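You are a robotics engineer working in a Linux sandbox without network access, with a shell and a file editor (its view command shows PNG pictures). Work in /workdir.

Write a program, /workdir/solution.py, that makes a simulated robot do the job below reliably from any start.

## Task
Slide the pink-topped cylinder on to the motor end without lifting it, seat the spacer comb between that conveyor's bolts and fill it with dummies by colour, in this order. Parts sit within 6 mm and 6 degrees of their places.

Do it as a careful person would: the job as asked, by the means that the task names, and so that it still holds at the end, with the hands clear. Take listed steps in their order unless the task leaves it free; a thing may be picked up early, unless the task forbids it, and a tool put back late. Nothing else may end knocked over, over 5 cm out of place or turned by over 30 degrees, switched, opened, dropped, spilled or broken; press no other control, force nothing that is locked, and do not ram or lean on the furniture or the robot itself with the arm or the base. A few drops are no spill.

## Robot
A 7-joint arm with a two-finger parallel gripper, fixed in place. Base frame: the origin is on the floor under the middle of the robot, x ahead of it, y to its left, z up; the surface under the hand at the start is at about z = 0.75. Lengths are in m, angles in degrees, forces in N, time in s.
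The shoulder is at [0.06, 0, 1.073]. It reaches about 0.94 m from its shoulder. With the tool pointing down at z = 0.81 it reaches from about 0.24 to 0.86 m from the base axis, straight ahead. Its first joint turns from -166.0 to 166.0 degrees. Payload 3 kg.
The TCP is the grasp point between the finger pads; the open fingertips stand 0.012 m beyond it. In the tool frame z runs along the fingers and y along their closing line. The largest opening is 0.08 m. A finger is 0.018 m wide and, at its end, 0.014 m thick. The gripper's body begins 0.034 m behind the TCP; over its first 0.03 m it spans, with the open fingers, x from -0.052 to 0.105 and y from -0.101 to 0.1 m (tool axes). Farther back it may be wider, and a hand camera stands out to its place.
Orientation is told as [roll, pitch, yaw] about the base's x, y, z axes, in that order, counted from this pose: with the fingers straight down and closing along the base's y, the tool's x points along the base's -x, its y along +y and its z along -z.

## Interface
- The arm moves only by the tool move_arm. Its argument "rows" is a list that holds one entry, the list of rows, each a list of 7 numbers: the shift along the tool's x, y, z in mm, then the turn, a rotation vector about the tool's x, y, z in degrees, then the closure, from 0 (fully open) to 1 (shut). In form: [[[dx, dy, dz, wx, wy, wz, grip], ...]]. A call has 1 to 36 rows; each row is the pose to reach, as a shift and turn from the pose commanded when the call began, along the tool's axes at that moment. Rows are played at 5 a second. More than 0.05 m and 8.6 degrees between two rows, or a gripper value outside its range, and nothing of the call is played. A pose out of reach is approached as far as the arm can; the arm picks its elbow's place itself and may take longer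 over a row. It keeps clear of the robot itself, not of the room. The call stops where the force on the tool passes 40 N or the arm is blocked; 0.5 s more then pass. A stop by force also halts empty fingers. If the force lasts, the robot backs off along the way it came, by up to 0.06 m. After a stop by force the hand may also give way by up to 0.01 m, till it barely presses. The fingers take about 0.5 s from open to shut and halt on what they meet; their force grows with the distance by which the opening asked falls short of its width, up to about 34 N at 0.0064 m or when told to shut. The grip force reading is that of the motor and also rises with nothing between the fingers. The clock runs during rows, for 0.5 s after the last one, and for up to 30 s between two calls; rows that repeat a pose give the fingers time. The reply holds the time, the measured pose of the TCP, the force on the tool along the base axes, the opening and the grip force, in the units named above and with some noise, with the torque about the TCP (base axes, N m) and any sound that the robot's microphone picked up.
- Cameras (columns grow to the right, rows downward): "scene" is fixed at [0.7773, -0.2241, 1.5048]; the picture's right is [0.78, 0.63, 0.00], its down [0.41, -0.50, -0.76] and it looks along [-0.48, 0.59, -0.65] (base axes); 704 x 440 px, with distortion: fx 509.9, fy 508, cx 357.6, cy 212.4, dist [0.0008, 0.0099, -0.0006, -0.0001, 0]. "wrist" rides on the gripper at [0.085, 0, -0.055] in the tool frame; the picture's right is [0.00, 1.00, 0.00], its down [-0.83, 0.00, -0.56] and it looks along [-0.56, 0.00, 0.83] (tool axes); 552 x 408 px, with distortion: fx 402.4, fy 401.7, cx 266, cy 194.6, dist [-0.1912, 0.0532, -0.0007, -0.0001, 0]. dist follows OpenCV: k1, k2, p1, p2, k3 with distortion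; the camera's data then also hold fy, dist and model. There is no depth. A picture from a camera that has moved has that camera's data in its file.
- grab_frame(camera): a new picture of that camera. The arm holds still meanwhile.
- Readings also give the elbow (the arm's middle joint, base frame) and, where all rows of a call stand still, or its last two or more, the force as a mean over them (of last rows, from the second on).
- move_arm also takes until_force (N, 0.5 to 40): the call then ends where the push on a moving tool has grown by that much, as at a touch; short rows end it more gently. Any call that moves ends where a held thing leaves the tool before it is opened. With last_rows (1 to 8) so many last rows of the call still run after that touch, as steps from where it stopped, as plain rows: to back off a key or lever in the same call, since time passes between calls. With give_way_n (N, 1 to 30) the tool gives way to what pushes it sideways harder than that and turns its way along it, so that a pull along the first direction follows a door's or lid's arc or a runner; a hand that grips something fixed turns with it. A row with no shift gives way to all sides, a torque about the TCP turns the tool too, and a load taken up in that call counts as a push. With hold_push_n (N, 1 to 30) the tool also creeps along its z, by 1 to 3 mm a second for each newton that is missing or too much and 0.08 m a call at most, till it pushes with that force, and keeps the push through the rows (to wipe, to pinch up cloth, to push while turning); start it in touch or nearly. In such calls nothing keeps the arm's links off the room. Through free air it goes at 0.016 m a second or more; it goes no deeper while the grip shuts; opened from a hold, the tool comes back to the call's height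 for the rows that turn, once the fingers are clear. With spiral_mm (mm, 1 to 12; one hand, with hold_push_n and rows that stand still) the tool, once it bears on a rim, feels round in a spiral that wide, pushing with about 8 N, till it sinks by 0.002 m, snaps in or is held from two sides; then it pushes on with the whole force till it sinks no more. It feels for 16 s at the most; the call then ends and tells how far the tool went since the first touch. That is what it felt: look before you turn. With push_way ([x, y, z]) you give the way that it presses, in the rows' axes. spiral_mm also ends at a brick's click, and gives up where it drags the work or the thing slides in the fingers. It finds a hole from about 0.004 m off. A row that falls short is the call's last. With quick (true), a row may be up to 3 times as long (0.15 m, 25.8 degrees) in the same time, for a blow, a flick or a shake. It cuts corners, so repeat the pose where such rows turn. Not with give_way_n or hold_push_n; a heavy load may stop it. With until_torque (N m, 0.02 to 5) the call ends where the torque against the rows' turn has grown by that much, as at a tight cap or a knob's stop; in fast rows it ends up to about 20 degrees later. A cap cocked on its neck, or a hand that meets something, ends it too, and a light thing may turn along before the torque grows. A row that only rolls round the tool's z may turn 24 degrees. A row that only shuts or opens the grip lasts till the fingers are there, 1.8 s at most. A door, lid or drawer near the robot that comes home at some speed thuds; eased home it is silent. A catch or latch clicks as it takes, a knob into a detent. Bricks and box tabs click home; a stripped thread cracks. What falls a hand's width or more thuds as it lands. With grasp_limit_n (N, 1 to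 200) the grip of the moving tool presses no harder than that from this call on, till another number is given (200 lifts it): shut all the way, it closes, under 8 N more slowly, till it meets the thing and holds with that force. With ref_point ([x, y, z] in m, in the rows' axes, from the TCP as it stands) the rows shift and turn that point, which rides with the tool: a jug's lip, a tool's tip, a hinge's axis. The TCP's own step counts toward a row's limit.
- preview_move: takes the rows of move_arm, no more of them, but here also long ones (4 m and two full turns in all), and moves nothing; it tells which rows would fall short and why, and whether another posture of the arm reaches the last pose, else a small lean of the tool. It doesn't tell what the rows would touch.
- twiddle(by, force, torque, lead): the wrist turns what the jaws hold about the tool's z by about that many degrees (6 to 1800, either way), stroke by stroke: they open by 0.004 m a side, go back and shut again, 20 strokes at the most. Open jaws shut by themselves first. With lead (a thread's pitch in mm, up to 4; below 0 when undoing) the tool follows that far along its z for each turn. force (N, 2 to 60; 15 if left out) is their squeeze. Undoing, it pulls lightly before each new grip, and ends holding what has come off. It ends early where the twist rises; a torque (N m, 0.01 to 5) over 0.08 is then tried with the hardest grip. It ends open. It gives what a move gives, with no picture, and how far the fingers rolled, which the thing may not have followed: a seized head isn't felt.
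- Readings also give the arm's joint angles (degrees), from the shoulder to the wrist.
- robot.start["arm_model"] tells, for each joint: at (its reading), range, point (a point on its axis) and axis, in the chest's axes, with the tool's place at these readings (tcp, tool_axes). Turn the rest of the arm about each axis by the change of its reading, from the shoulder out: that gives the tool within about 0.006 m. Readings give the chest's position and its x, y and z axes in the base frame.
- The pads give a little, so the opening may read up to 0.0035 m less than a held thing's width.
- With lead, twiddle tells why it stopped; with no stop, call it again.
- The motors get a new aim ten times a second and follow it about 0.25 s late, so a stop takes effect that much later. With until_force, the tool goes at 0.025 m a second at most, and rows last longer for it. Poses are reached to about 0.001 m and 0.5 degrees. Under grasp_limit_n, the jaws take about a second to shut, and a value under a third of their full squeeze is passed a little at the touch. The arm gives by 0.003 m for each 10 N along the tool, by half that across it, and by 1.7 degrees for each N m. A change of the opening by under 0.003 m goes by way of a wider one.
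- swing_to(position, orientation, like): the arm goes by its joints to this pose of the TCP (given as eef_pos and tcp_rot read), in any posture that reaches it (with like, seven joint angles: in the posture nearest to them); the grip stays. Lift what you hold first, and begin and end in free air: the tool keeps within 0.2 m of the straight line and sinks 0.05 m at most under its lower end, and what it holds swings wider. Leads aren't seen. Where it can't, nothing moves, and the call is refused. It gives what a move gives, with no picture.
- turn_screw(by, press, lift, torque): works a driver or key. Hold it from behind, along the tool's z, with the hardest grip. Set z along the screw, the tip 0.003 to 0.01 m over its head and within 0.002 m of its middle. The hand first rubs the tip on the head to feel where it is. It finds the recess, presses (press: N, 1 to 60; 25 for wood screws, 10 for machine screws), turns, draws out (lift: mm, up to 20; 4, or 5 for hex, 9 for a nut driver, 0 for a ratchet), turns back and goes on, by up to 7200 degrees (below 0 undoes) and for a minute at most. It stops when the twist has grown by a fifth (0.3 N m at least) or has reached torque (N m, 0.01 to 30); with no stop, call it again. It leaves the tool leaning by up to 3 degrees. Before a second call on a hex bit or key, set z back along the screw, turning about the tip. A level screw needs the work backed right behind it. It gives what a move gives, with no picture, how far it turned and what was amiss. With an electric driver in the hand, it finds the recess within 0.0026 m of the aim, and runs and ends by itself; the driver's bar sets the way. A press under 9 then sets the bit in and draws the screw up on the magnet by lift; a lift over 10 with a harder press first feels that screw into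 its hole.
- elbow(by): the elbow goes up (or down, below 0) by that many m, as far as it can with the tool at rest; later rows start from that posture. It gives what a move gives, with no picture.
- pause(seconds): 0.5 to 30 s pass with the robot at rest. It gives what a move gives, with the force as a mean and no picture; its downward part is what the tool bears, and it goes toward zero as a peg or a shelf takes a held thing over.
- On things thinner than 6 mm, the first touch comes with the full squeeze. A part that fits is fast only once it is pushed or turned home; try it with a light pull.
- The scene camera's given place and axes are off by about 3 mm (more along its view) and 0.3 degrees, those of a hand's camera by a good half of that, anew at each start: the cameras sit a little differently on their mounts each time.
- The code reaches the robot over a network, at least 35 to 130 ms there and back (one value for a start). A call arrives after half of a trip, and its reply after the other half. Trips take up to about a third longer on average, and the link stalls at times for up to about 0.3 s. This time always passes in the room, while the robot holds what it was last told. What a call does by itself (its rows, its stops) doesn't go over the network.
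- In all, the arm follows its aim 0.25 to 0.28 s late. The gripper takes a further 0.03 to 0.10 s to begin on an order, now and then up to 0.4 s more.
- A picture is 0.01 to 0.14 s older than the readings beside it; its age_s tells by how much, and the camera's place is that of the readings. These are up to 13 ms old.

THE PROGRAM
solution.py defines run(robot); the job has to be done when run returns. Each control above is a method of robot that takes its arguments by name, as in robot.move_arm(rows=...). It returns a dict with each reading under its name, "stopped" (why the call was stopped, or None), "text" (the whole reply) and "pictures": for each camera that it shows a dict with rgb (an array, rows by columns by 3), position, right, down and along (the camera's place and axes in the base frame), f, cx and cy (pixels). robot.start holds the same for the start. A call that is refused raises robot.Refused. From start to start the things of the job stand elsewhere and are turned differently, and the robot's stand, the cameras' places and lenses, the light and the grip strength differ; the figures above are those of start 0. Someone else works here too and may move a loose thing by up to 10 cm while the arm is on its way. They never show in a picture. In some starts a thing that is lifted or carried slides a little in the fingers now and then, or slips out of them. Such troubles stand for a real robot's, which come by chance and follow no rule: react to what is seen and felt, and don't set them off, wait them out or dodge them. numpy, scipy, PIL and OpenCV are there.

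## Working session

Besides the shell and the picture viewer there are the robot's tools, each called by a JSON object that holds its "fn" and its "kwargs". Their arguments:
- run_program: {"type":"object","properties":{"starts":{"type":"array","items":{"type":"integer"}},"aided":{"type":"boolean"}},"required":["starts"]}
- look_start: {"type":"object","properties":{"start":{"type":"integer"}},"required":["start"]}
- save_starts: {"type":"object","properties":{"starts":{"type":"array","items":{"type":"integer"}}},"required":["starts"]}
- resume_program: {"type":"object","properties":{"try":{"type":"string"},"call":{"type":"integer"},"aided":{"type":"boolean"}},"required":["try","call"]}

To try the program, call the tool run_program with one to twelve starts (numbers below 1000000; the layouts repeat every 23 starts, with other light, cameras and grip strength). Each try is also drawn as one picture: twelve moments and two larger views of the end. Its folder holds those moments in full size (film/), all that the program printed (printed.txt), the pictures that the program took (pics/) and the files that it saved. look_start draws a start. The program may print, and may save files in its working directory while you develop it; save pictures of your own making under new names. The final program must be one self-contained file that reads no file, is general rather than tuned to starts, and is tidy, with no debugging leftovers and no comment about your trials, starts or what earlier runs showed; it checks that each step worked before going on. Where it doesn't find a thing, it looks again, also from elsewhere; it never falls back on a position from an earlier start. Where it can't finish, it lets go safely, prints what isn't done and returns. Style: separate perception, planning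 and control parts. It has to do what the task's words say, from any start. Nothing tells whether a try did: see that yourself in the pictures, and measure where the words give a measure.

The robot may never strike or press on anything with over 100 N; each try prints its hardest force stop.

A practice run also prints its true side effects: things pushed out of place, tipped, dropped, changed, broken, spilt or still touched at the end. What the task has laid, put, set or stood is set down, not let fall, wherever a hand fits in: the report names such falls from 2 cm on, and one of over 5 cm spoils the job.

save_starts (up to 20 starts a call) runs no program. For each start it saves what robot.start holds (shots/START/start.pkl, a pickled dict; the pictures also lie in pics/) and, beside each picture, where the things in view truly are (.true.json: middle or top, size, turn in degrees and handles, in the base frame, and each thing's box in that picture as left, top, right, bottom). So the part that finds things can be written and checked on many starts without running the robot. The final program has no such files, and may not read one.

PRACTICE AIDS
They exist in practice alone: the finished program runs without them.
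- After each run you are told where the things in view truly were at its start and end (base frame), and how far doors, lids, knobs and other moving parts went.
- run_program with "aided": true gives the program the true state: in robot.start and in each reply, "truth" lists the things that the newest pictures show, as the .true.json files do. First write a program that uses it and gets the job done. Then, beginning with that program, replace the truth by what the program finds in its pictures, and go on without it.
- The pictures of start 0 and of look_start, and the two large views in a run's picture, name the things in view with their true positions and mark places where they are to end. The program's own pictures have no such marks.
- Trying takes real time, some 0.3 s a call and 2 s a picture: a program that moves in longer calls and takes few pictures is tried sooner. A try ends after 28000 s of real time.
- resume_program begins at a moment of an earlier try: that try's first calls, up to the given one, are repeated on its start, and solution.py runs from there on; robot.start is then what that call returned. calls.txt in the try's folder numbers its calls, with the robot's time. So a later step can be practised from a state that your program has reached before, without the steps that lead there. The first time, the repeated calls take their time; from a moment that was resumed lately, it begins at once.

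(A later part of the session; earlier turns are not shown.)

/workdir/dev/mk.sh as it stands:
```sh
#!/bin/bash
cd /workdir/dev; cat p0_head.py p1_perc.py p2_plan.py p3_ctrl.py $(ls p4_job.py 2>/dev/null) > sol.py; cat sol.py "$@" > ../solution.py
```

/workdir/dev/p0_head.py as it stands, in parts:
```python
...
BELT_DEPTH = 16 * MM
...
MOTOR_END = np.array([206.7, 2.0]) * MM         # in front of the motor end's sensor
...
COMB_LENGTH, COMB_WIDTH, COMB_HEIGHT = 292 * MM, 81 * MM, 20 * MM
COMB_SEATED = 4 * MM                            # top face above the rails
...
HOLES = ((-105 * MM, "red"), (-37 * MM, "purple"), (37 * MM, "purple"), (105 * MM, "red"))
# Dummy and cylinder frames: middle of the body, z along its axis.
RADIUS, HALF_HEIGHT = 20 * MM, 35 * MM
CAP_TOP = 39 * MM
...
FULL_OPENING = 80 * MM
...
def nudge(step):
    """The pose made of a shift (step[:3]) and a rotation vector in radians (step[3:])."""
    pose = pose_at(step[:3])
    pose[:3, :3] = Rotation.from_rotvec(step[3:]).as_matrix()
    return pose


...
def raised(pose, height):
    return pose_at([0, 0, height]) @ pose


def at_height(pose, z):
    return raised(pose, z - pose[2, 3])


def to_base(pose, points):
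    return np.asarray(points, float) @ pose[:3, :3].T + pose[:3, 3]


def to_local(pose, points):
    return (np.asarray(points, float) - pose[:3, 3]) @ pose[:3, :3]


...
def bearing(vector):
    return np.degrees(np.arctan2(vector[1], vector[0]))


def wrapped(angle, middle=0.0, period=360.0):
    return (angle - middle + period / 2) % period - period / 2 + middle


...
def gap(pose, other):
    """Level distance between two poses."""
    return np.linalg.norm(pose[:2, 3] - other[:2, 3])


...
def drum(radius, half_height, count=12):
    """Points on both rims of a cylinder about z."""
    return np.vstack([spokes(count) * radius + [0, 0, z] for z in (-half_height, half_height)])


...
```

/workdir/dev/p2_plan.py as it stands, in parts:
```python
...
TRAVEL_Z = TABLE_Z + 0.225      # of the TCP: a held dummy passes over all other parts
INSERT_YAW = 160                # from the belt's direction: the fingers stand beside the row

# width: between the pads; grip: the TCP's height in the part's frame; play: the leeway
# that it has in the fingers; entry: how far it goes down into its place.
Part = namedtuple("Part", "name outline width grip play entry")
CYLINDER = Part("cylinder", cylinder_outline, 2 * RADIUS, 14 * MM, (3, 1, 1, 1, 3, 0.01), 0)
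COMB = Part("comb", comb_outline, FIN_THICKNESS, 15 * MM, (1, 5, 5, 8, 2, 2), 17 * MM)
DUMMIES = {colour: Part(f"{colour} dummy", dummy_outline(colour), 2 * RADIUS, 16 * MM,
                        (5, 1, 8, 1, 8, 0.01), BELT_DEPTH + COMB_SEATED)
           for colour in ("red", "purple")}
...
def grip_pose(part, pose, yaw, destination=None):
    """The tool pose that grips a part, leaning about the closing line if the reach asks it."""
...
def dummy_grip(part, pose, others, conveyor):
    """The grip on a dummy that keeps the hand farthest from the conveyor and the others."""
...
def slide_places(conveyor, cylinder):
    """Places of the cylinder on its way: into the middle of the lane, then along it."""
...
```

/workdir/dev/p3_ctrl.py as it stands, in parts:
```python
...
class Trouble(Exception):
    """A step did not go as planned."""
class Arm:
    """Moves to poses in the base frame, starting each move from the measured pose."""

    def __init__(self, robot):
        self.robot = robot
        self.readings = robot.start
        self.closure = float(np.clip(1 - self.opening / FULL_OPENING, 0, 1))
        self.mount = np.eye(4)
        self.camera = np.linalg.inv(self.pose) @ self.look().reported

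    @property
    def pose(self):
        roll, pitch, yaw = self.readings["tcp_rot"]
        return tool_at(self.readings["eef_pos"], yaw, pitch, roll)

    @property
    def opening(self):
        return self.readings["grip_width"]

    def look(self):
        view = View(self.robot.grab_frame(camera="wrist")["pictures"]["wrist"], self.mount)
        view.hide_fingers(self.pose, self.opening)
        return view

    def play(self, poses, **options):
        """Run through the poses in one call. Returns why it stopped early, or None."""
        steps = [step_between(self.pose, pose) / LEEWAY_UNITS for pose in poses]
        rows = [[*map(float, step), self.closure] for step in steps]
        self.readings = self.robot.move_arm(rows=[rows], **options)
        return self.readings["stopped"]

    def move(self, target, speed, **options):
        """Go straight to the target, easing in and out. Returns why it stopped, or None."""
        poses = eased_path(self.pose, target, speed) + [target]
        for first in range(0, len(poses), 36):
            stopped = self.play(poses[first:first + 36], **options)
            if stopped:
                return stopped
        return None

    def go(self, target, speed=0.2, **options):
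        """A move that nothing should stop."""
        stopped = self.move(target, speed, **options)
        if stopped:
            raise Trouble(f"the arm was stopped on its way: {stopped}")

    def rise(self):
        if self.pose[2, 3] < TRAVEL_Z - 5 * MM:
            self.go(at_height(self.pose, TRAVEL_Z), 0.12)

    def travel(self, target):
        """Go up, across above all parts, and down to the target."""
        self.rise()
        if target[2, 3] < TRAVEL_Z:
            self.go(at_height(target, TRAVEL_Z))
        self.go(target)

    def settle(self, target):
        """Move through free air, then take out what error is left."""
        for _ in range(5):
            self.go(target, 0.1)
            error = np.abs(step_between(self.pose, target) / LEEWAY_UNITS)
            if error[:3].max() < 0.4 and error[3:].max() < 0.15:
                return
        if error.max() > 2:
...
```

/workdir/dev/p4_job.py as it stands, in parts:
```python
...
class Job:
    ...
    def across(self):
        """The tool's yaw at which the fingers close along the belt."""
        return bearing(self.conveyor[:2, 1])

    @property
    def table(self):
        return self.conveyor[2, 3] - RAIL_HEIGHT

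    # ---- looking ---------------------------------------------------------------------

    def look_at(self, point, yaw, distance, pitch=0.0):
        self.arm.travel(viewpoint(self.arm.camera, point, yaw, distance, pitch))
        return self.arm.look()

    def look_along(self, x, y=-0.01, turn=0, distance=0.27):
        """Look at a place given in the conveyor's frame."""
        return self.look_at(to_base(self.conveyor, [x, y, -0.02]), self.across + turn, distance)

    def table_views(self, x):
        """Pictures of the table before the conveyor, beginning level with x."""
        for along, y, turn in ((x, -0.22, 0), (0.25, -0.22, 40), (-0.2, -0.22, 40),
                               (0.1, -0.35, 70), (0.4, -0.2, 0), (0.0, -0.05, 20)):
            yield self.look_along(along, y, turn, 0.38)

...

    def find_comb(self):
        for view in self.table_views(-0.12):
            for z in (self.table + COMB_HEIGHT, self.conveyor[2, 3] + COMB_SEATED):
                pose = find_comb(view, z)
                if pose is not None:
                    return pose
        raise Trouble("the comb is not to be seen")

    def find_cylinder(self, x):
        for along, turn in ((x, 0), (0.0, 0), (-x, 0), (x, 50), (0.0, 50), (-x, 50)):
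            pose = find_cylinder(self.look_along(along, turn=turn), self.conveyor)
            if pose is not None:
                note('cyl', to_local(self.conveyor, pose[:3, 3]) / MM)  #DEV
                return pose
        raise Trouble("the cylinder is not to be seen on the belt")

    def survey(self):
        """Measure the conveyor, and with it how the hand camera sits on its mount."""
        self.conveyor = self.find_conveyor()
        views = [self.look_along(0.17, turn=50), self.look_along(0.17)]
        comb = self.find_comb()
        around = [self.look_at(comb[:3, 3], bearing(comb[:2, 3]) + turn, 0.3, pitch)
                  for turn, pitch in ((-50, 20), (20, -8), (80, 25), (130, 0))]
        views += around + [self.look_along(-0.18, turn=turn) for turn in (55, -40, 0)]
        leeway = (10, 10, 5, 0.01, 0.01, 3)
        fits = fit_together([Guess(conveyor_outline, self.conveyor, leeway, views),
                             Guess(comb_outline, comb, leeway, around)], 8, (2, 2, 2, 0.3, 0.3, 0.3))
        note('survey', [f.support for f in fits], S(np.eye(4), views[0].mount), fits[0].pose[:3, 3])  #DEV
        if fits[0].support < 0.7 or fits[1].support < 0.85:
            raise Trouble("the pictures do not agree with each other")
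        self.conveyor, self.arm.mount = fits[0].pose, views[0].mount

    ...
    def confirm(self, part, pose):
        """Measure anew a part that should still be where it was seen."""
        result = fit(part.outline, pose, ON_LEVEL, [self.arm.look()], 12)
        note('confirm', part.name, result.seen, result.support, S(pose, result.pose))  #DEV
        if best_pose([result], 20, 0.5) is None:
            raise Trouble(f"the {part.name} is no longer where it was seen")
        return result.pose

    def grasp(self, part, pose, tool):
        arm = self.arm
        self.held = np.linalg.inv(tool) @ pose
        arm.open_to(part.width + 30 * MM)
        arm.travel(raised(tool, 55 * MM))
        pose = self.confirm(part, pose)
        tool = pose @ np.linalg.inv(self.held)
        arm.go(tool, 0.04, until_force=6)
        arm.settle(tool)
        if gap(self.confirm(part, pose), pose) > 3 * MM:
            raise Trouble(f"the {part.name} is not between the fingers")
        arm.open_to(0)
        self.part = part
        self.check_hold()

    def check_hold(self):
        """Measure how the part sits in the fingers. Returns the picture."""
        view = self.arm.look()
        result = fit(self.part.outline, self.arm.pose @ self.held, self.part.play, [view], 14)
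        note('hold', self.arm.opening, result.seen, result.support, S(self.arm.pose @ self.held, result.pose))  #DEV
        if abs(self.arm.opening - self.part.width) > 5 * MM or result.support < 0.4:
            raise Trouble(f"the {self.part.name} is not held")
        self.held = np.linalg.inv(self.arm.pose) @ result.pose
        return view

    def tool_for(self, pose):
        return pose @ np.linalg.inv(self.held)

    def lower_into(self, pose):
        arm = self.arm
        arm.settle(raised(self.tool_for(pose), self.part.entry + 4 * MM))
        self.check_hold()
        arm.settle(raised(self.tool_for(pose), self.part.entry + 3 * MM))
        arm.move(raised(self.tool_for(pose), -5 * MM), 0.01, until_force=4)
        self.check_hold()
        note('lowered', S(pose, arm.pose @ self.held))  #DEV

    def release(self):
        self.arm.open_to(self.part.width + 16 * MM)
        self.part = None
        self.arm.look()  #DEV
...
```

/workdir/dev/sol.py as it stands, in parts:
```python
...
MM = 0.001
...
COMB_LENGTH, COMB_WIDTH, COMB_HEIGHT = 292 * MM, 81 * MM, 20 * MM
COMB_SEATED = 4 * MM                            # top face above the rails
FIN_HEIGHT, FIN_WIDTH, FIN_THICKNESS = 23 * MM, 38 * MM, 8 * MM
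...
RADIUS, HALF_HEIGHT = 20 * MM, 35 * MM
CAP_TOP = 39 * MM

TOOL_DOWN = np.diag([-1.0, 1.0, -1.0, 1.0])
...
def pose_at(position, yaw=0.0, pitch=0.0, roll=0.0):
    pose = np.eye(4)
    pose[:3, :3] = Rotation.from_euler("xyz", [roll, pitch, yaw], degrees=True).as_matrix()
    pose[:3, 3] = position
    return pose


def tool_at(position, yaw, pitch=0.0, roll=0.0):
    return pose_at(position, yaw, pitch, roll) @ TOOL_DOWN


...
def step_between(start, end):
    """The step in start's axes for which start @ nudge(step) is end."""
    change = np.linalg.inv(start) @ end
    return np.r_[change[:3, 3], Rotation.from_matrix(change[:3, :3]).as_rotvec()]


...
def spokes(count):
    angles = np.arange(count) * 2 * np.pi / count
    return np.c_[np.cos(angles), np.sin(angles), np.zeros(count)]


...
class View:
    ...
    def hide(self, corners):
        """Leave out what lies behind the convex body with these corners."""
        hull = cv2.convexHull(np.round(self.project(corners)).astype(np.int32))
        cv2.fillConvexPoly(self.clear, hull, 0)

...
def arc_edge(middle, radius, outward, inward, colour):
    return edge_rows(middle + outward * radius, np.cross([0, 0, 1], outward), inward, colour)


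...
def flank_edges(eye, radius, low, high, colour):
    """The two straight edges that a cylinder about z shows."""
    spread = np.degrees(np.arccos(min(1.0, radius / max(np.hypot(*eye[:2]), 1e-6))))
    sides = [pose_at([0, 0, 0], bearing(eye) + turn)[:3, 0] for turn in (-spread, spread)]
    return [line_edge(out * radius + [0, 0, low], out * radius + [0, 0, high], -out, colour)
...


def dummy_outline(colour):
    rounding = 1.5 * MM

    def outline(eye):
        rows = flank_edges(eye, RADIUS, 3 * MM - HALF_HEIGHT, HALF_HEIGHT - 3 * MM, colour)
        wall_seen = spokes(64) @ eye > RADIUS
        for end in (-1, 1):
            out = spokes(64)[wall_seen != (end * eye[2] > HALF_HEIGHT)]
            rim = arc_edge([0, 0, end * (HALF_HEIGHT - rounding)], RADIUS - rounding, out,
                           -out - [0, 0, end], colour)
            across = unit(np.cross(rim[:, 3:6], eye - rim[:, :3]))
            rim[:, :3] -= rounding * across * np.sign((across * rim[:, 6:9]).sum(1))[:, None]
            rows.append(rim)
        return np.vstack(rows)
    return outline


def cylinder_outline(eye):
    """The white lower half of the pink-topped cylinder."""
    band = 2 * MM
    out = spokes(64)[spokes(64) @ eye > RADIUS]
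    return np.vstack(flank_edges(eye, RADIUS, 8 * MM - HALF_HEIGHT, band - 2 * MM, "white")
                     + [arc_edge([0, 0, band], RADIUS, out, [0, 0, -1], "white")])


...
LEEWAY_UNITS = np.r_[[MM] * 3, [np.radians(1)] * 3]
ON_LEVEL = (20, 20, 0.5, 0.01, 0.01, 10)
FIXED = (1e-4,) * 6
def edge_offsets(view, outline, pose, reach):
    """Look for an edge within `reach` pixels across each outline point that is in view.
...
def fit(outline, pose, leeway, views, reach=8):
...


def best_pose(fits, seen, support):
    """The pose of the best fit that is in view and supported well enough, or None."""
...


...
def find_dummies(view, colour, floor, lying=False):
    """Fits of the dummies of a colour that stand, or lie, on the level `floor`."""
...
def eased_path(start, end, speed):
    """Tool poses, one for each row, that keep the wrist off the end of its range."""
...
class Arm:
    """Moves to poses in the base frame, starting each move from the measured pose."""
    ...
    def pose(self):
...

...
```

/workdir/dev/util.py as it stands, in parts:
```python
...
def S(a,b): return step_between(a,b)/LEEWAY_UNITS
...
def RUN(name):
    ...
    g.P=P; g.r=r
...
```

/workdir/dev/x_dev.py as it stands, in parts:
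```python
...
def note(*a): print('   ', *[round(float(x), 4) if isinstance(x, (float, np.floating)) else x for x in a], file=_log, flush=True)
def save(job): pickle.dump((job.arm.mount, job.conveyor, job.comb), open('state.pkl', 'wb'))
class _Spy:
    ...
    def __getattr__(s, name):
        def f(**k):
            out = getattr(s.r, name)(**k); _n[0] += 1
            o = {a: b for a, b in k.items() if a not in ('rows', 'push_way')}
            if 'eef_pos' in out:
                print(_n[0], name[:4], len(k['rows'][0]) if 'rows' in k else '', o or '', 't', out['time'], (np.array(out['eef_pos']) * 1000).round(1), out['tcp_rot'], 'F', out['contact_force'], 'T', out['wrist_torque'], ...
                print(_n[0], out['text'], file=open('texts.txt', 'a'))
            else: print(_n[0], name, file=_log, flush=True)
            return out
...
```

```bash
cd /workdir/dev && cat > x_probe.py <<'E'

def run(robot):
    np.set_printoptions(precision=1, suppress=True)
    arm=Arm(robot); cmd=[arm.pose]; f=open('log.txt','w')
    def go(t,sp=.2,tag='',hold=1,**k):
        ps=eased_path(cmd[0],t,sp)+[t]*hold
        for i in range(0,len(ps),36):
            q=ps[i:i+36]
            arm.readings=robot.move_arm(rows=[[[*map(float,step_between(cmd[0],p)/LEEWAY_UNITS),0.] for p in q]],**k); cmd[0]=q[-1]
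        print(tag,step_between(t,arm.pose)/LEEWAY_UNITS,arm.readings['stopped'] or '',file=f,flush=True)
    for p,y in (([.51,.473],45),([.438,.547],115),([.584,.4],115)):
        go(tool_at(p+[.975],y),tag='\nfar')
        go(cmd[0],tag='wait',hold=4); go(cmd[0],tag='wait',hold=9)
        go(tool_at(p+[.93],y),.1,tag='down')
        go(cmd[0],tag='wait',hold=4); go(cmd[0],tag='wait',hold=9)
        for z in (.925,.92,.915,.91,.905): go(tool_at(p+[z],y),.01,tag='slow',until_force=4)
        for k in range(4): go(pose_at([.0003,.0003,-.002])@cmd[0],.01,tag='side',until_force=4)
        for k in range(4): go(pose_at([-.0003,-.0003,-.002])@cmd[0],.01,tag='back',until_force=4)
        go(tool_at(p+[.975],y),tag='up')
E
./mk.sh x_probe.py
```

```text
(no output)
```

{"fn": "resume_program", "kwargs": {"try": "009_start0", "call": 0}}

```text
refused: call: 1 to 126 in that try
```

```bash
cd /workdir/runs; cat $(ls -d 0* | tail -n1)/log.txt
```

```text
cat: 010_start0/log.txt: No such file or directory
```

{"fn": "resume_program", "kwargs": {"try": "009_start0", "call": 3}}

```text
start 0: the program ran to its end; ended at 101 s after 61 calls; force stops 0; side effects: none; picture: runs/011_start0/film.png
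truly, at the start (base frame, m): pink-topped cylinder middle [0.361, 0.628, 0.864], turned -45.0 degrees; spacer comb middle [0.303, 0.47, 0.771], turned -45.0 degrees; red dummy middle [0.304, 0.227, 0.785], turned 1.0 degrees; purple dummy middle [0.544, 0.247, 0.785], turned -144.0 degrees; purple dummy middle [0.517, 0.116, 0.785], turned -110.0 degrees; red dummy middle [0.412, 0.29, 0.785], turned 171.0 degrees; pink-spot cap middle [0.361, 0.628, 0.896], turned -45.0 degrees; front drive wheel middle [0.676, 0.3, 0.801], turned to 0.0 degrees (shut 0.0, open 360.0); sensor lead middle [0.68, 0.287, 0.759]
truly, at the end (base frame, m): pink-topped cylinder middle [0.361, 0.628, 0.864], turned -45.0 degrees; spacer comb middle [0.303, 0.47, 0.771], turned -45.0 degrees; red dummy middle [0.304, 0.227, 0.785], turned 1.0 degrees; purple dummy middle [0.544, 0.247, 0.785], turned -144.0 degrees; purple dummy middle [0.517, 0.116, 0.785], turned -110.0 degrees; red dummy middle [0.412, 0.29, 0.785], turned 171.0 degrees; front drive wheel middle [0.676, 0.3, 0.801], turned to 0.0 degrees (shut 0.0, open 360.0); control lead middle [0.754, 0.348, 0.788]; sensor lead middle [0.68, 0.287, 0.759]; pin note middle [0.758, 0.248, 0.75], its own corners [[0.712, 0.261, 0.75], [0.787, 0.21, 0.75], [0.804, 0.236, 0.75], [0.73, 0.286, 0.75]], 100% lying open; pink-spot cap middle [0.361, 0.628, 0.896], turned -45.0 degrees; rear drive wheel middle [0.846, 0.487, 0.801], turned to 0.0 degrees (shut 0.0, open 360.0); speed table note middle [0.7, 0.175, 0.751], its own corners [[0.628, 0.174, 0.75], [0.698, 0.103, 0.75], [0.772, 0.177, 0.75], [0.702, 0.248, 0.75]], 100% lying open; wiring list middle [0.857, 0.355, 0.75], turned -42.0 degrees; front idler wheel middle [0.34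, 0.636, 0.801], turned to 0.0 degrees (shut 0.0, open 360.0)
truly, parts that move: front drive wheel turns from 0 (shut) to 360 (open) degrees: 0 at the start, 0 to 0 on the way, 0 at the end; front idler wheel turns from 0 (shut) to 360 (open) degrees: 0 at the start, 0 to 0 on the way, 0 at the end; rear drive wheel turns from 0 (shut) to 360 (open) degrees: 0 at the start, 0 to 0 on the way, 0 at the end; power switch turns from -11 (shut) to 11 (open) degrees: 11 at the start, 11 to 11 on the way, 11 at the end
```

```bash
cd /workdir/runs; cat $(ls -d 0* | tail -n1)/log.txt; head -n 4 009_start0/log.txt | cut -c1-150
```

```text
far [ 2.2  1.3 -0.7 -0.  -0.3 -0.1] 
wait [ 2.3  1.4 -0.9 -0.  -0.3 -0.1] 
wait [ 2.3  1.4 -0.9 -0.  -0.3 -0.1] 
down [ 0.9  1.6 -0.7 -0.  -0.3 -0.1] 
wait [ 0.9  1.6 -0.9 -0.  -0.3 -0.1] 
wait [ 0.9  1.6 -0.9 -0.  -0.3 -0.1] 
slow [ 1.5 -0.1 -0.7 -0.  -0.3 -0.1] 
slow [ 0.9  0.2  0.  -0.  -0.3 -0.1] 
slow [ 1.   0.1 -0.7 -0.  -0.3 -0.1] 
slow [ 0.8  0.1 -0.8 -0.  -0.3 -0.1] 
slow [ 0.8  0.2 -1.2 -0.  -0.3 -0.1] 
side [ 0.2 -0.1 -1.  -0.  -0.3 -0.1] 
side [ 1.1 -1.1 -0.7 -0.  -0.3 -0.1] 
side [ 1.6 -1.  -1.6 -0.  -0.3 -0.1] 
side [ 1.8  0.2 -1.2 -0.  -0.3 -0.1] 
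back [ 1.3  1.3  0.  -0.  -0.3 -0.1] 
back [ 1.9  1.3  0.  -0.  -0.3 -0.1] 
back [ 1.6  0.1 -1.2 -0.  -0.3 -0.1] 
back [ 1.   0.3 -1.  -0.  -0.3 -0.1] 
up [ 1.5  0.2 -1.9 -0.  -0.3 -0.1] 

far [-1.2  1.6 -0.9  0.2  0.3 -0. ] 
wait [-1.   1.5 -0.8  0.1  0.3 -0. ] 
wait [-1.1  1.6 -0.8  0.1  0.3 -0. ] 
down [-0.9 -0.1 -0.2  0.1  0.3 -0. ] 
wait [-0.9  0.  -0.4  0.1  0.3 -0. ] 
wait [-0.9  0.  -0.4  0.1  0.3 -0. ] 
slow [ 0.5  0.2  0.1  0.1  0.3 -0. ] 
slow [ 0.2  0.8 -0.4  0.1  0.3 -0. ] 
slow [-1.3 -0.1 -1.1  0.1  0.3 -0. ] 
slow [-0.2  1.4 -0.4  0.1  0.3 -0. ] 
slow [ 0.8  1.3 -0.7  0.1  0.3 -0. ] 
side [ 0.9  0.5 -0.5  0.1  0.3 -0. ] 
side [ 0.7  1.1 -0.2  0.1  0.3 -0. ] 
side [-0.   1.5 -0.1  0.1  0.3 -0. ] 
side [ 0.9  0.6  0.3  0.1  0.3 -0. ] 
back [-0.6  0.6  0.2  0.1  0.3 -0. ] 
back [ 0.5  0.8 -0.6  0.1  0.3 -0. ] 
back [ 0.6  1.6 -0.2  0.1  0.3 -0. ] 
back [ 0.5  1.1 -0.3  0.1  0.3 -0. ] 
up [-0.   1.   0.5  0.2  0.3 -0. ] 

far [ 0.9 -0.  -1.1  0.1  0.3 -0. ] 
wait [ 0.6  0.1 -1.2  0.1  0.3 -0. ] 
wait [ 0.7 -0.  -1.2  0.1  0.3 -0. ] 
down [ 0.7  1.  -0.1  0.1  0.3 -0. ] 
wait [ 0.7  1.  -0.3  0.1  0.3 -0. ] 
wait [ 0.7  1.  -0.3  0.1  0.3 -0. ] 
slow [ 0.8  0.8 -1.1  0.1  0.3 -0. ] 
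slow [ 0.5  0.8 -0.2  0.1  0.3 -0. ] 
slow [ 0.7  1.  -0.5  0.1  0.3 -0. ] 
slow [-0.5  1.2 -1.   0.1  0.3 -0. ] 
slow [-0.5  1.1 -1.6  0.1  0.3 -0. ] 
side [ 0.9  1.2 -0.5  0.1  0.3 -0. ] 
side [ 0.7  0.6 -1.4  0.1  0.3 -0. ] 
side [ 0.8  1.1 -1.   0.1  0.3 -0. ] 
side [ 1.1  1.4 -1.2  0.1  0.3 -0. ] 
back [ 0.7  1.  -1.1  0.1  0.3 -0. ] 
back [ 2.1  1.6 -1.   0.1  0.3 -0. ] 
back [-0.2  1.6 -0.6  0.1  0.3 -0. ] 
back [-0.2  1.2 -2.   0.1  0.3 -0. ] 
up [-0.   1.2 -1.2  0.1  0.3 -0. ] 
1 grab_frame
2 grab_frame
3 move 9  t 2.9 [ 312.3  283.1 1169.8] [0.2, 0.1, 42.4] F [0.6, 0.1, 0.5] T [0.0, 0.0, 0.02] w 0.08 0.0 J [ 52 -33  -3 136  -1  77   7]  {"joints allo
4 grab_frame
```

```bash
cd /workdir/dev && cat > x_probe.py <<'E'

def run(robot):
    np.set_printoptions(precision=1, suppress=True,linewidth=250)
    arm=Arm(robot); f=open('log.txt','w')
    arm.go(tool_at([.51,.473,.95],45)); p0=arm.pose
    def st(ax,d,n,rows=1):
        out=[]; p0=arm.pose
        for i in range(n):
            r=[0.]*7; r[ax]=d
            arm.readings=robot.move_arm(rows=[[[x*(k+1)/rows for x in r] for k in range(rows)]])
            s=step_between(p0,arm.pose)/LEEWAY_UNITS; out.append(s[:3] if ax<3 else s[[0,1,ax]])
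        print(ax,d,rows,*out,file=f,flush=True)
    st(0,.1,6); st(0,.3,6); st(0,.45,4); st(0,.55,4); st(0,-.7,4); st(0,1.,4); st(0,-1.3,4); st(0,1.6,4); st(0,-2.,4); st(0,3.,4); st(0,-5.,4)
    st(2,.3,4); st(2,1.,5); st(2,-2.,5); st(2,3.,4,6); st(2,-3.,4,3); st(2,3.,4,12)
    st(5,.1,5); st(5,.2,4); st(5,-.3,4); st(5,.7,4); st(5,-1.3,4); st(5,5.2,4)
E
./mk.sh x_probe.py
```

```text
(no output)
```

{"fn": "resume_program", "kwargs": {"try": "009_start0", "call": 3}}

```text
start 0: the program ran to its end; ended at 101 s after 101 calls; force stops 0; side effects: none; picture: runs/012_start0/film.png
truly, at the start (base frame, m): pink-topped cylinder middle [0.361, 0.628, 0.864], turned -45.0 degrees; spacer comb middle [0.303, 0.47, 0.771], turned -45.0 degrees; red dummy middle [0.304, 0.227, 0.785], turned 1.0 degrees; purple dummy middle [0.544, 0.247, 0.785], turned -144.0 degrees; purple dummy middle [0.517, 0.116, 0.785], turned -110.0 degrees; red dummy middle [0.412, 0.29, 0.785], turned 171.0 degrees; pink-spot cap middle [0.361, 0.628, 0.896], turned -45.0 degrees; front drive wheel middle [0.676, 0.3, 0.801], turned to 0.0 degrees (shut 0.0, open 360.0); sensor lead middle [0.68, 0.287, 0.759]
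truly, at the end (base frame, m): pink-topped cylinder middle [0.361, 0.628, 0.864], turned -45.0 degrees; spacer comb middle [0.303, 0.47, 0.771], turned -45.0 degrees; red dummy middle [0.304, 0.227, 0.785], turned 1.0 degrees; purple dummy middle [0.544, 0.247, 0.785], turned -144.0 degrees; purple dummy middle [0.517, 0.116, 0.785], turned -110.0 degrees; red dummy middle [0.412, 0.29, 0.785], turned 171.0 degrees; pink-spot cap middle [0.361, 0.628, 0.896], turned -45.0 degrees; front drive wheel middle [0.676, 0.3, 0.801], turned to 0.0 degrees (shut 0.0, open 360.0); sensor lead middle [0.68, 0.287, 0.759]; control lead middle [0.754, 0.348, 0.788]; rear drive wheel middle [0.846, 0.487, 0.801], turned to 0.0 degrees (shut 0.0, open 360.0); pin note middle [0.758, 0.248, 0.75], its own corners [[0.712, 0.261, 0.75], [0.787, 0.21, 0.75], [0.804, 0.236, 0.75], [0.73, 0.286, 0.75]], 100% lying open; speed table note middle [0.7, 0.175, 0.751], its own corners [[0.628, 0.174, 0.75], [0.698, 0.103, 0.75], [0.772, 0.177, 0.75], [0.702, 0.248, 0.75]], 100% lying open; wiring list middle [0.857, 0.355, 0.75], turned -42.0 degrees
truly, parts that move: front drive wheel turns from 0 (shut) to 360 (open) degrees: 0 at the start, 0 to 0 on the way, 0 at the end; front idler wheel turns from 0 (shut) to 360 (open) degrees: 0 at the start, 0 to 0 on the way, 0 at the end; rear drive wheel turns from 0 (shut) to 360 (open) degrees: 0 at the start, 0 to 0 on the way, 0 at the end
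```

```bash
cd /workdir/runs; cat $(ls -d 0* | tail -n1)/log.txt
```

```text
0 0.1 1 [-0.7 -0.1  0.8] [-0.8 -0.1  0.7] [-0.8 -0.1  0.8] [-0.8 -0.1  0.7] [0.1 0.1 0.7] [-0.8  0.1  1. ]
0 0.3 1 [ 0.8  0.1 -0.3] [ 1.9  0.2 -1.3] [ 2.1  0.1 -0.6] [ 2.1  0.1 -0.7] [ 2.1  0.1 -0.7] [ 3.   0.3 -0.8]
0 0.45 1 [ 1.  -1.   0.4] [0.9 0.2 0.3] [1.9 0.2 0.1] [1.9 0.1 1.2]
0 0.55 1 [0.8 0.3 0.1] [ 1.2 -1.1 -1.2] [ 2.3 -0.6 -0.2] [ 2.3 -0.6 -0.2]
0 -0.7 1 [ 0. -0.  0.] [-1.1 -0.1 -1.1] [-2.3 -0.1 -0.7] [-2.4  0.7 -0.9]
0 1.0 1 [1.1 0.  0.2] [ 2.2  0.2 -0.1] [3.2 0.2 0. ] [3.3 0.3 0. ]
0 -1.3 1 [-1.1 -0.   0.1] [-2.4 -1.3  1.1] [-3.6 -0.2  0.8] [-5.1 -0.6  0.6]
0 1.6 1 [1.1 0.4 0.3] [ 3.4 -0.7  0.1] [ 5.1 -0.4  0.2] [ 6.2 -0.5  0.1]
0 -2.0 1 [-0.6  0.1 -0.1] [-2.8 -0.1 -1. ] [-5.7 -0.5  0. ] [-7.1  0.6 -0.4]
0 3.0 1 [ 1.9 -0.8 -1. ] [5.3 0.6 0.1] [ 8.2 -0.4  0.1] [11.7  0.2  0.2]
0 -5.0 1 [-4.5 -0.6 -0.7] [-9.8 -0.1 -0.8] [-15.3  -0.9  -0.2] [-19.9  -0.1   1. ]
2 0.3 1 [ 0.  -0.  -0.1] [ 0.  -0.  -0.1] [ 0.  -0.1  0.9] [-0.1 -0.1  0.8]
2 1.0 1 [ 0. -0.  0.] [-0.6 -0.1  1.5] [-0.8 -0.2  2.6] [0.3 0.  2.7] [0.3 0.  3.4]
2 -2.0 1 [-0.8 -0.1 -2. ] [-1.  -0.1 -3.5] [-0.1  1.2 -6.4] [ 0.1  0.9 -8.6] [ 0.2  0.9 -9.6]
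2 3.0 6 [-2.  -1.   3.3] [-1.4 -2.1  6.8] [-1.3 -2.   9.1] [-0.9 -2.1 13.3]
2 -3.0 3 [ 0.1  0.3 -3.9] [-0.1  1.3 -6.2] [ -0.1   1.2 -10.8] [ -1.    1.1 -12.7]
2 3.0 12 [1.8 0.1 2.3] [ 1.9 -1.2  6. ] [ 1.  -0.1  8.6] [ 1.3 -0.1 12.1]
5 0.1 1 [ 0. -0.  0.] [ 0. -0.  0.] [ 0.  -0.   0.5] [0.1 0.1 0.5] [0.1 0.1 0.5]
5 0.2 1 [-0.1 -0.1  0. ] [ 0.  -0.   0.5] [-0.1  0.1  0.5] [-0.1  0.1  1. ]
5 -0.3 1 [-0.8 -0.2 -0.5] [ 0.2 -0.4 -0.5] [ 0.3 -0.4 -1. ] [ 0.2 -0.4 -1. ]
5 0.7 1 [ 0.1 -0.1  0.5] [-0.1  0.1  1. ] [-0.1  0.1  1.8] [-0.1  0.1  2.3]
5 -1.3 1 [ 0.1 -1.1 -1. ] [ 0.  -1.1 -2.3] [ 0.1 -1.  -3.9] [ 0.1 -1.1 -4.9]
5 5.2 1 [-0.1  0.1  5.2] [-0.   0.3 10.3] [-0.4  1.5 15.8] [-0.3  1.5 20.5]
```

```bash
cd /workdir/dev && python3 - <<'E'
s=open('p0_head.py').read()
s=s.replace('COMB_SEATED = 4 * MM  ','COMB_SEATED = 6.4 * MM').replace('CAP_TOP = 39 * MM\n','CHAMFER = 2 * MM\nCAP_TOP = 39 * MM\n')
open('p0_head.py','w').write(s)
s=open('p1_perc.py').read()
a=s.index('def dummy_outline'); b=s.index('def cylinder_outline')
s=s[:a]+'''def dummy_outline(colour, sunk=0.0):
    """The outline function of a dummy whose lower end is hidden to the depth `sunk`."""
    def outline(eye):
        wall = HALF_HEIGHT - CHAMFER
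        rows = flank_edges(eye, RADIUS, sunk - wall, wall, colour)
        wall_seen = spokes(64) @ eye > RADIUS
        for end in (1,) if sunk else (-1, 1):
            out = spokes(64)[wall_seen != (end * eye[2] > HALF_HEIGHT)]
            cut = CHAMFER * (out @ eye - RADIUS + end * eye[2] - wall > 0)[:, None]
            rows.append(arc_edge((wall + cut) * [0, 0, end], RADIUS - cut, out,
                                 -out - [0, 0, end], colour))
        return np.vstack(rows)
    return outline


'''+s[b:]
s=s.replace('ON_LEVEL = (20, 20, 0.5, 0.01, 0.01, 10)','ON_LEVEL = (20, 20, 0.02, 0.01, 0.01, 10)')
open('p1_perc.py','w').write(s)
E
./mk.sh x_dev.py; cat > t11.py <<'E'
from util import *
import sol
g,C,K=RUN('009_start0')
vs=[g(n) for n in (95,99,106,108)]
for ch in (1.,1.5,2.,2.5):
  for R in (19.8,19.9,20):
    sol.CHAMFER=ch*MM; sol.RADIUS=R*MM
    o=dummy_outline('red'); f=fit(o,pose_at([.304,.227,C[2,3]-.06],115),(9,9,9,.01,.01,.01),vs)
    print(ch,R,f.pose[:3,3]*1000,*['%.2f/%.2f'%(np.nanmean(e),np.nanstd(e)) for e in [edge_offsets(v,o,f.pose,3)[1] for v in vs]],*[S(f.pose,fit(o,f.pose,(9,9,9,.01,.01,.01),[v]).pose)[:3] for v in vs[1:]])
E
python3 t11.py
```

```text
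1.0 19.8 [303.18 226.75 784.95] -0.02/0.58 0.25/0.94 0.36/0.33 0.52/1.27 [ 0.21  0.   -1.1 ] [ 0.48  0.09 -0.65] [ 0.49  0.47 -0.32]
1.0 19.9 [302.95 227.22 783.48] -0.01/0.81 -0.18/0.65 0.59/0.55 0.89/1.46 [ 0.01 -0.01 -0.04] [0.38 0.09 0.31] [0.41 0.47 0.61]
1.0 20 [302.8  227.55 783.03] 0.07/0.99 -0.19/0.65 0.67/0.56 0.97/1.49 [-0.   -0.   -0.02] [0.46 0.1  0.23] [0.48 0.48 0.55]
1.5 19.8 [303.16 226.78 784.49] -0.23/0.70 -0.19/0.61 0.29/0.32 0.42/1.25 [-0.05 -0.   -0.02] [ 0.43  0.09 -0.68] [ 0.45  0.46 -0.36]
1.5 19.9 [302.97 227.16 784.  ] -0.16/0.86 -0.23/0.57 0.28/0.33 0.42/1.25 [-0.04 -0.01  0.01] [ 0.44  0.09 -0.72] [ 0.46  0.46 -0.38]
1.5 20 [302.79 227.54 783.53] -0.08/1.05 -0.28/0.66 0.29/0.36 0.42/1.27 [-0.   -0.01 -0.  ] [ 0.46  0.09 -0.78] [ 0.49  0.47 -0.45]
2.0 19.8 [303.33 226.06 785.52] -0.31/0.80 0.08/0.80 0.67/0.69 0.61/0.90 [ 0.74 -0.15 -0.58] [ 1.17 -0.06 -2.22] [ 1.19  0.31 -1.9 ]
2.0 19.9 [303.2  226.32 785.18] -0.23/0.84 0.12/0.82 0.77/0.72 0.69/0.89 [ 0.89 -0.16 -0.71] [ 1.3  -0.06 -2.4 ] [ 1.33  0.31 -2.09]
2.0 20 [303.01 226.7  784.71] -0.16/0.94 0.08/0.86 0.76/0.74 0.67/0.90 [ 0.91 -0.17 -0.72] [ 1.31 -0.07 -2.46] [ 1.33  0.31 -2.12]
2.5 19.8 [303.18 226.74 783.56] -0.53/1.06 -0.02/0.22 0.32/0.34 0.45/1.26 [0.08 0.   1.88] [ 0.48  0.09 -0.75] [ 0.49  0.46 -0.42]
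2.5 19.9 [302.96 227.18 782.96] -0.44/1.12 -0.12/0.30 0.28/0.33 0.41/1.25 [ 0.02 -0.01  2.02] [ 0.42  0.09 -0.67] [ 0.45  0.46 -0.36]
2.5 20 [302.73 227.63 782.33] -0.34/1.22 -0.22/0.40 0.23/0.29 0.38/1.22 [-0.05 -0.03  2.17] [ 0.35  0.07 -0.58] [ 0.38  0.46 -0.26]
```

```bash
cd /workdir/dev && python3 - <<'E'
s=open('p1_perc.py').read()
s=s.replace('''            cut = CHAMFER * (out @ eye - RADIUS + end * eye[2] - wall > 0)[:, None]
''','''            chamfer_seen = out @ eye - RADIUS + end * eye[2] - wall > 0
            cut = CHAMFER * (chamfer_seen == (out @ eye > RADIUS))[:, None]
''')
open('p1_perc.py','w').write(s)
E
./mk.sh x_dev.py; sed -i 's/.01,.01,.01),vs)/.01,.01,.01),vs[:3])/; s/(1.,1.5,2.,2.5)/(1.5,2.,2.5)/' t11.py; python3 t11.py
```

```text
1.5 19.8 [303.2  226.73 784.36] 0.08/0.51 0.03/0.15 0.42/0.35 0.59/1.31 [ 0.03  0.02 -0.06] [ 0.5   0.11 -0.56] [ 0.52  0.48 -0.25]
1.5 19.9 [302.99 227.16 783.85] 0.14/0.77 -0.04/0.23 0.37/0.35 0.53/1.30 [-0.02  0.   -0.01] [ 0.45  0.1  -0.57] [ 0.48  0.48 -0.25]
1.5 20 [302.77 227.59 783.34] 0.21/1.04 -0.12/0.33 0.29/0.33 0.45/1.27 [-0.04 -0.01  0.01] [ 0.4   0.09 -0.59] [ 0.43  0.47 -0.27]
2.0 19.8 [303.48 226.34 785.09] 0.07/0.25 0.15/0.40 0.58/0.79 0.58/1.51 [ 0.54  0.1  -0.32] [ 0.97  0.19 -1.78] [ 1.    0.57 -1.47]
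2.0 19.9 [303.46 226.53 784.85] 0.15/0.30 0.26/0.54 0.80/0.99 0.63/1.63 [ 0.81  0.17 -0.56] [ 1.22  0.26 -2.06] [ 1.24  0.64 -1.74]
2.0 20 [303.43 226.73 784.62] 0.24/0.37 0.38/0.67 0.95/1.15 0.37/1.59 [ 1.05  0.23 -0.81] [ 1.46  0.33 -2.37] [ 1.48  0.71 -2.04]
2.5 19.8 [303.46 226.38 785.64] 0.02/0.35 0.04/0.58 0.12/1.32 -0.10/1.81 [ 0.53  0.11 -0.41] [ 0.92  0.2  -2.83] [ 0.94  0.57 -2.5 ]
2.5 19.9 [303.53 226.47 785.3 ] 0.10/0.33 0.16/0.74 0.57/1.42 -0.06/1.71 [ 0.9   0.2  -0.53] [ 1.31  0.3  -3.03] [ 1.32  0.68 -2.69]
2.5 20 [303.53 226.66 784.41] 0.16/0.30 0.06/1.17 0.85/1.26 -0.01/1.41 [ 1.17  0.28 -0.11] [ 1.56  0.38 -2.64] [ 1.58  0.76 -2.31]
```

```bash
cd /workdir/dev && python3 - <<'E'
s=open('p0_head.py').read()
s=s.replace('CHAMFER = 2 * MM','CHAMFER = 1.7 * MM').replace('RADIUS, HALF_HEIGHT = 20 * MM','RADIUS, HALF_HEIGHT = 19.75 * MM')
open('p0_head.py','w').write(s)
s=open('p3_ctrl.py').read()
s=s.replace('''    """Moves to poses in the base frame, starting each move from the measured pose."""''','''    """Moves to poses in the base frame. `aim` follows the pose that was commanded last."""''')
s=s.replace('''        self.mount = np.eye(4)
''','''        self.aim = self.pose
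        self.mount = np.eye(4)
''')
a=s.index('    def play(')
s=s[:a]+'''    def play(self, poses, **options):
        """Run through the poses in one call. Returns why it stopped early, or None."""
        steps = [step_between(self.aim, pose) / LEEWAY_UNITS for pose in poses]
        rows = [[*map(float, step), self.closure] for step in steps]
        self.readings = self.robot.move_arm(rows=[rows], **options)
        # Small errors are mostly the arm's scatter; large ones mean that the aim fell short.
        error = step_between(poses[-1], self.pose)
        large = np.abs(error / LEEWAY_UNITS) > [2, 2, 2, 1, 1, 1]
        self.aim = poses[-1] @ nudge(error * np.where(large, 1.0, 0.25))
        return self.readings["stopped"]

    def move(self, target, speed, **options):
        """Go straight to the target, easing in and out. Returns why it stopped, or None."""
        poses = eased_path(self.aim, target, speed) + [target]
        for first in range(0, len(poses), 36):
            stopped = self.play(poses[first:first + 36], **options)
            if stopped:
                return stopped
        return None

    def go(self, target, speed=0.2, **options):
        """A move that nothing should stop."""
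        stopped = self.move(target, speed, **options)
        if stopped:
            raise Trouble("the arm was stopped on its way")

    def rise(self):
        if self.aim[2, 3] < TRAVEL_Z - 5 * MM:
            self.go(at_height(self.aim, TRAVEL_Z), 0.12)

    def travel(self, target):
        """Go up, across above all parts, and down to the target."""
        self.rise()
        if target[2, 3] < TRAVEL_Z:
            self.go(at_height(target, TRAVEL_Z))
        self.go(target)

    def settle(self, target, tolerance):
        """Move through free air, then work the level error down toward the tolerance."""
        for _ in range(6):
            self.go(target, 0.06)
            if gap(self.pose, target) < tolerance:
                return
        if gap(self.pose, target) > 3 * MM:
            raise Trouble("the arm does not reach the pose")

    def open_to(self, opening):
        self.closure = float(np.clip(1 - opening / FULL_OPENING, 0, 1))
        self.play([self.aim] * 3)


'''
open('p3_ctrl.py','w').write(s)

s=open('p4_job.py').read()
a=s.index('    def find_comb(self)'); b=s.index('    def survey(self)')
s=s[:a]+'''    def find_comb(self):
        for view in self.table_views(-0.12):
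            for z in (self.table + COMB_HEIGHT, self.seat[2, 3]):
                pose = find_comb(view, z)
                if pose is not None:
                    return pose_at(pose[:3, 3], wrapped(bearing(pose[:2, 0]), self.across - 90, 180))
        raise Trouble("the comb is not to be seen")

    def find_cylinder(self, x):
        for along, turn in ((x, 0), (0.0, 0), (-x, 0), (x, 50), (0.0, 50), (-x, 50)):
            pose = find_cylinder(self.look_along(along, turn=turn), self.conveyor)
            if pose is not None:
                note('cyl', to_local(self.conveyor, pose[:3, 3]) / MM)  #DEV
                return pose_at(pose[:3, 3], self.across)
        raise Trouble("the cylinder is not to be seen on the belt")

    def find_dummy(self, colour):
        """The pose of a dummy of this colour on the table, and those of the others there."""
        for view in self.table_views(0.12):
            found = {name: find_dummies(view, name, self.table) for name in DUMMIES}
            note('dummies', {k: [(to_local(self.conveyor, f.pose[:3, 3])[:2], round(float(f.support), 2)) for f in v] for k, v in found.items()})  #DEV
            dummy = best_pose(found[colour], 70, 0.7)
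            if dummy is not None:
                return dummy, [f.pose for fits in found.values() for f in fits if f.pose is not dummy]
        raise Trouble(f"no {colour} dummy is to be seen")

'''+s[b:]
s=s.replace('''    # ---- looking --''','''    @property
    def seat(self):
        return raised(self.conveyor, COMB_SEATED)

    def dummy_place(self, comb, x):
        """The pose of a dummy that stands on the belt in the comb's hole at x."""
        pose = pose_at(to_base(comb, [x, 0, 0]), bearing(comb[:2, 0]) + INSERT_YAW)
        return at_height(pose, self.conveyor[2, 3] - BELT_DEPTH + HALF_HEIGHT)

    # ---- looking --''')
a=s.index('    def grasp(self')
s=s[:a]+'''    def grasp(self, part, pose, tool):
        arm = self.arm
        self.held = np.linalg.inv(tool) @ pose
        arm.open_to(part.width + 30 * MM)
        arm.travel(raised(tool, 55 * MM))
        pose = self.confirm(part, pose)
        arm.go(self.tool_for(pose), 0.04, until_force=6)
        arm.settle(self.tool_for(pose), 1 * MM)
        self.origin = self.confirm(part, pose)
        if gap(self.origin, pose) > 3 * MM:
            raise Trouble(f"the {part.name} is not between the fingers")
        arm.open_to(0)
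        self.part, self.held = part, np.linalg.inv(arm.pose) @ self.origin
        self.held[1, 3] = 0
        self.check_hold()

    def holding(self):
        return self.part is not None and abs(self.arm.opening - self.part.width) < 4 * MM

    def check_hold(self):
        """Measure how the part sits in the fingers. Returns the picture."""
        part, view, pose = self.part, self.arm.look(), self.arm.pose @ self.held
        result = fit(part.outline, pose, (1, 1, 0.02, 0.01, 0.01, part.play[5]), [view], 4)
        note('hold', self.arm.opening, result.seen, result.support, S(pose, result.pose))  #DEV
        if result.support < 0.75 or gap(result.pose, pose) > 1 * MM:
            result = fit(part.outline, pose, part.play, [view], 24)
            note('SLID', result.seen, result.support, S(pose, result.pose))  #DEV
        if not self.holding() or result.support < 0.5:
            raise Trouble(f"the {part.name} has slipped")
        self.held = np.linalg.inv(self.arm.pose) @ result.pose
        return view

    def tool_for(self, pose, height=0.0):
        return raised(pose, height) @ np.linalg.inv(self.held)

    def lower_into(self, pose):
        """Lower the held part into its place; if it lands on the rim, lift it and aim again."""
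        arm, entry = self.arm, self.part.entry
        for shift in RETRY_SHIFTS:
            aim = pose @ pose_at([*shift, 0])
            arm.go(self.tool_for(aim, entry + 15 * MM), 0.06)
            self.check_hold()
            arm.settle(self.tool_for(aim, entry + 3 * MM), 0.5 * MM)
            touched = arm.move(self.tool_for(aim, -8 * MM), 0.01, until_force=5)
            height = (arm.pose @ self.held)[2, 3] - pose[2, 3]
            note('lowered', self.part.name, S(pose, arm.pose @ self.held))  #DEV
            if not self.holding():
                raise Trouble(f"the {self.part.name} has slipped")
            if touched and height < 4 * MM:
                return
        raise Trouble(f"the {self.part.name} does not go into its place")

    def release(self):
        self.arm.open_to(self.part.width + 16 * MM)
        self.part = None
        self.arm.rise()

    def let_go(self):
        """Set down what is held where it was picked up, and take the hand clear."""
        arm = self.arm
        if self.holding() and self.part is not CYLINDER:
            arm.travel(self.tool_for(self.origin, 30 * MM))
            arm.move(self.tool_for(self.origin, -20 * MM), 0.015, until_force=5)
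        if self.part is not None:
            self.release()
        arm.rise()

    # ---- the three steps, and their checks -------------------------------------------

    def slide_cylinder(self):
        arm = self.arm
        cylinder = self.find_cylinder(-0.18)
        places = [pose_at(place, self.across) for place in slide_places(self.conveyor, cylinder)]
        tool = grip_pose(CYLINDER, cylinder, self.across, places[-1])
        self.grasp(CYLINDER, cylinder, tool)
        for place in places:
            shift = (place - tool @ self.held)[:3, 3]
            arm.go(at_height(pose_at(shift) @ tool, arm.aim[2, 3]), 0.05,
                   hold_push_n=3, push_way=(-tool[2, :3]).tolist())
            self.check_hold()
        self.release()

    def cylinder_is_home(self):
        place = to_local(self.conveyor, self.find_cylinder(0.18)[:3, 3])
        return np.linalg.norm(place[:2] - MOTOR_END) < 3.5 * MM

    def seat_comb(self):
        comb = self.find_comb()
        self.grasp(COMB, comb, grip_pose(COMB, comb, bearing(comb[:2, 1]), self.seat))
        self.arm.rise()
        self.check_hold()
        self.arm.travel(self.tool_for(self.seat, 50 * MM))
        self.check_hold()
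        self.lower_into(self.seat)
        self.release()

    def comb_is_seated(self):
        views = [self.look_along(0, 0, turn) for turn in (0, 40)]
        result = fit(comb_outline, self.seat, (5, 5, 5, 3, 3, 3), views)
        note('seated', result.support, S(self.seat, result.pose))  #DEV
        self.comb = result.pose
        error = np.abs(step_between(self.seat, self.comb) / LEEWAY_UNITS)
        return result.support > 0.7 and (error < [4.5, 2, 2, 2, 1, 1]).all()

    def fill_hole(self, x, colour):
        part = DUMMIES[colour]
        dummy, others = self.find_dummy(colour)
        tool = dummy_grip(part, dummy, others, self.conveyor)
        self.grasp(part, pose_at(dummy[:3, 3], bearing(tool[:2, 1]) - 90), tool)
        self.arm.rise()
        self.check_hold()
        self.arm.travel(self.tool_for(self.dummy_place(self.comb, x), 80 * MM))
        view = self.check_hold()
        view.hide(to_base(self.arm.pose @ self.held, drum(RADIUS + 2 * MM, HALF_HEIGHT + 2 * MM)))
        result = fit(comb_outline, self.comb, (2, 2, 0.02, 0.01, 0.01, 0.2), [view], 12)
        note('hole', result.seen, result.support, S(self.dummy_place(self.comb, x), self.dummy_place(result.pose, x)))  #DEV
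        if best_pose([result], 40, 0.6) is None:
            raise Trouble("the hole is not where it was seen")
        self.comb = result.pose
        self.lower_into(self.dummy_place(self.comb, x))
        self.release()

    def hole_is_filled(self, x, colour):
        place = self.dummy_place(self.comb, x)
        outline = dummy_outline(colour, sunk=DUMMIES[colour].entry + 10 * MM)
        result = fit(outline, place, (5, 5, 5, 0.01, 0.01, 0.01), [self.look_along(x, 0, 20)])
        note('filled', result.seen, result.support, S(place, result.pose))  #DEV
        return result.support > 0.6 and np.linalg.norm((result.pose - place)[:3, 3]) < 5 * MM

    def attempt(self, action, check=None, *arguments):
        """Do a step until its check passes. Returns whether it did."""
        for _ in range(5):
            try:
                action(*arguments)
            except (Trouble, self.robot.Refused) as trouble:
                print(f"Trouble: {trouble}.")
                note('TROUBLE', trouble)  #DEV
                self.let_go()
                if check is None:
                    continue
            if check is None or check(*arguments):
                return True
        return False


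def run(robot):
    job = Job(robot)
    steps = [("survey the bench", job.survey),
             ("slide the cylinder to the motor end", job.slide_cylinder, job.cylinder_is_home),
             ("seat the comb", job.seat_comb, job.comb_is_seated)]
    steps += [(f"put a {colour} dummy into hole {number}", job.fill_hole, job.hole_is_filled, x, colour)
              for number, (x, colour) in enumerate(HOLES, 1)]
    while steps and job.attempt(*steps[0][1:]):
        steps.pop(0)
        save(job)  #DEV
    print("Not done: " + "; ".join(step[0] for step in steps) + "." if steps else "All done.")
'''
open('p4_job.py','w').write(s)
s=open('p2_plan.py').read()
s=s.replace('''
# width: between''','''RETRY_SHIFTS = np.array([(0, 0), (0, 0), (0.5, 0.6), (-0.5, -0.6), (0, 0), (-1, 1.2), (1, -1.2)]) * MM

# width: between''').replace('(1, 5, 5, 8, 2, 2), 17 * MM)','(1, 5, 5, 8, 2, 2), 15 * MM)')
open('p2_plan.py','w').write(s)
s=open('x_dev.py').read()
s=s.replace("'stopped', 'text', 'pictures', 'taken')","'stopped', 'text', 'pictures', 'taken', 'mean force', \"joints allow a turn about the tool's z of\")").replace("out['stopped'] or ''","(out['stopped'] or '')[:48]")
open('x_dev.py','w').write(s)
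E
./mk.sh x_dev.py; python3 -c "import sol"
```

```text
(no output)
```

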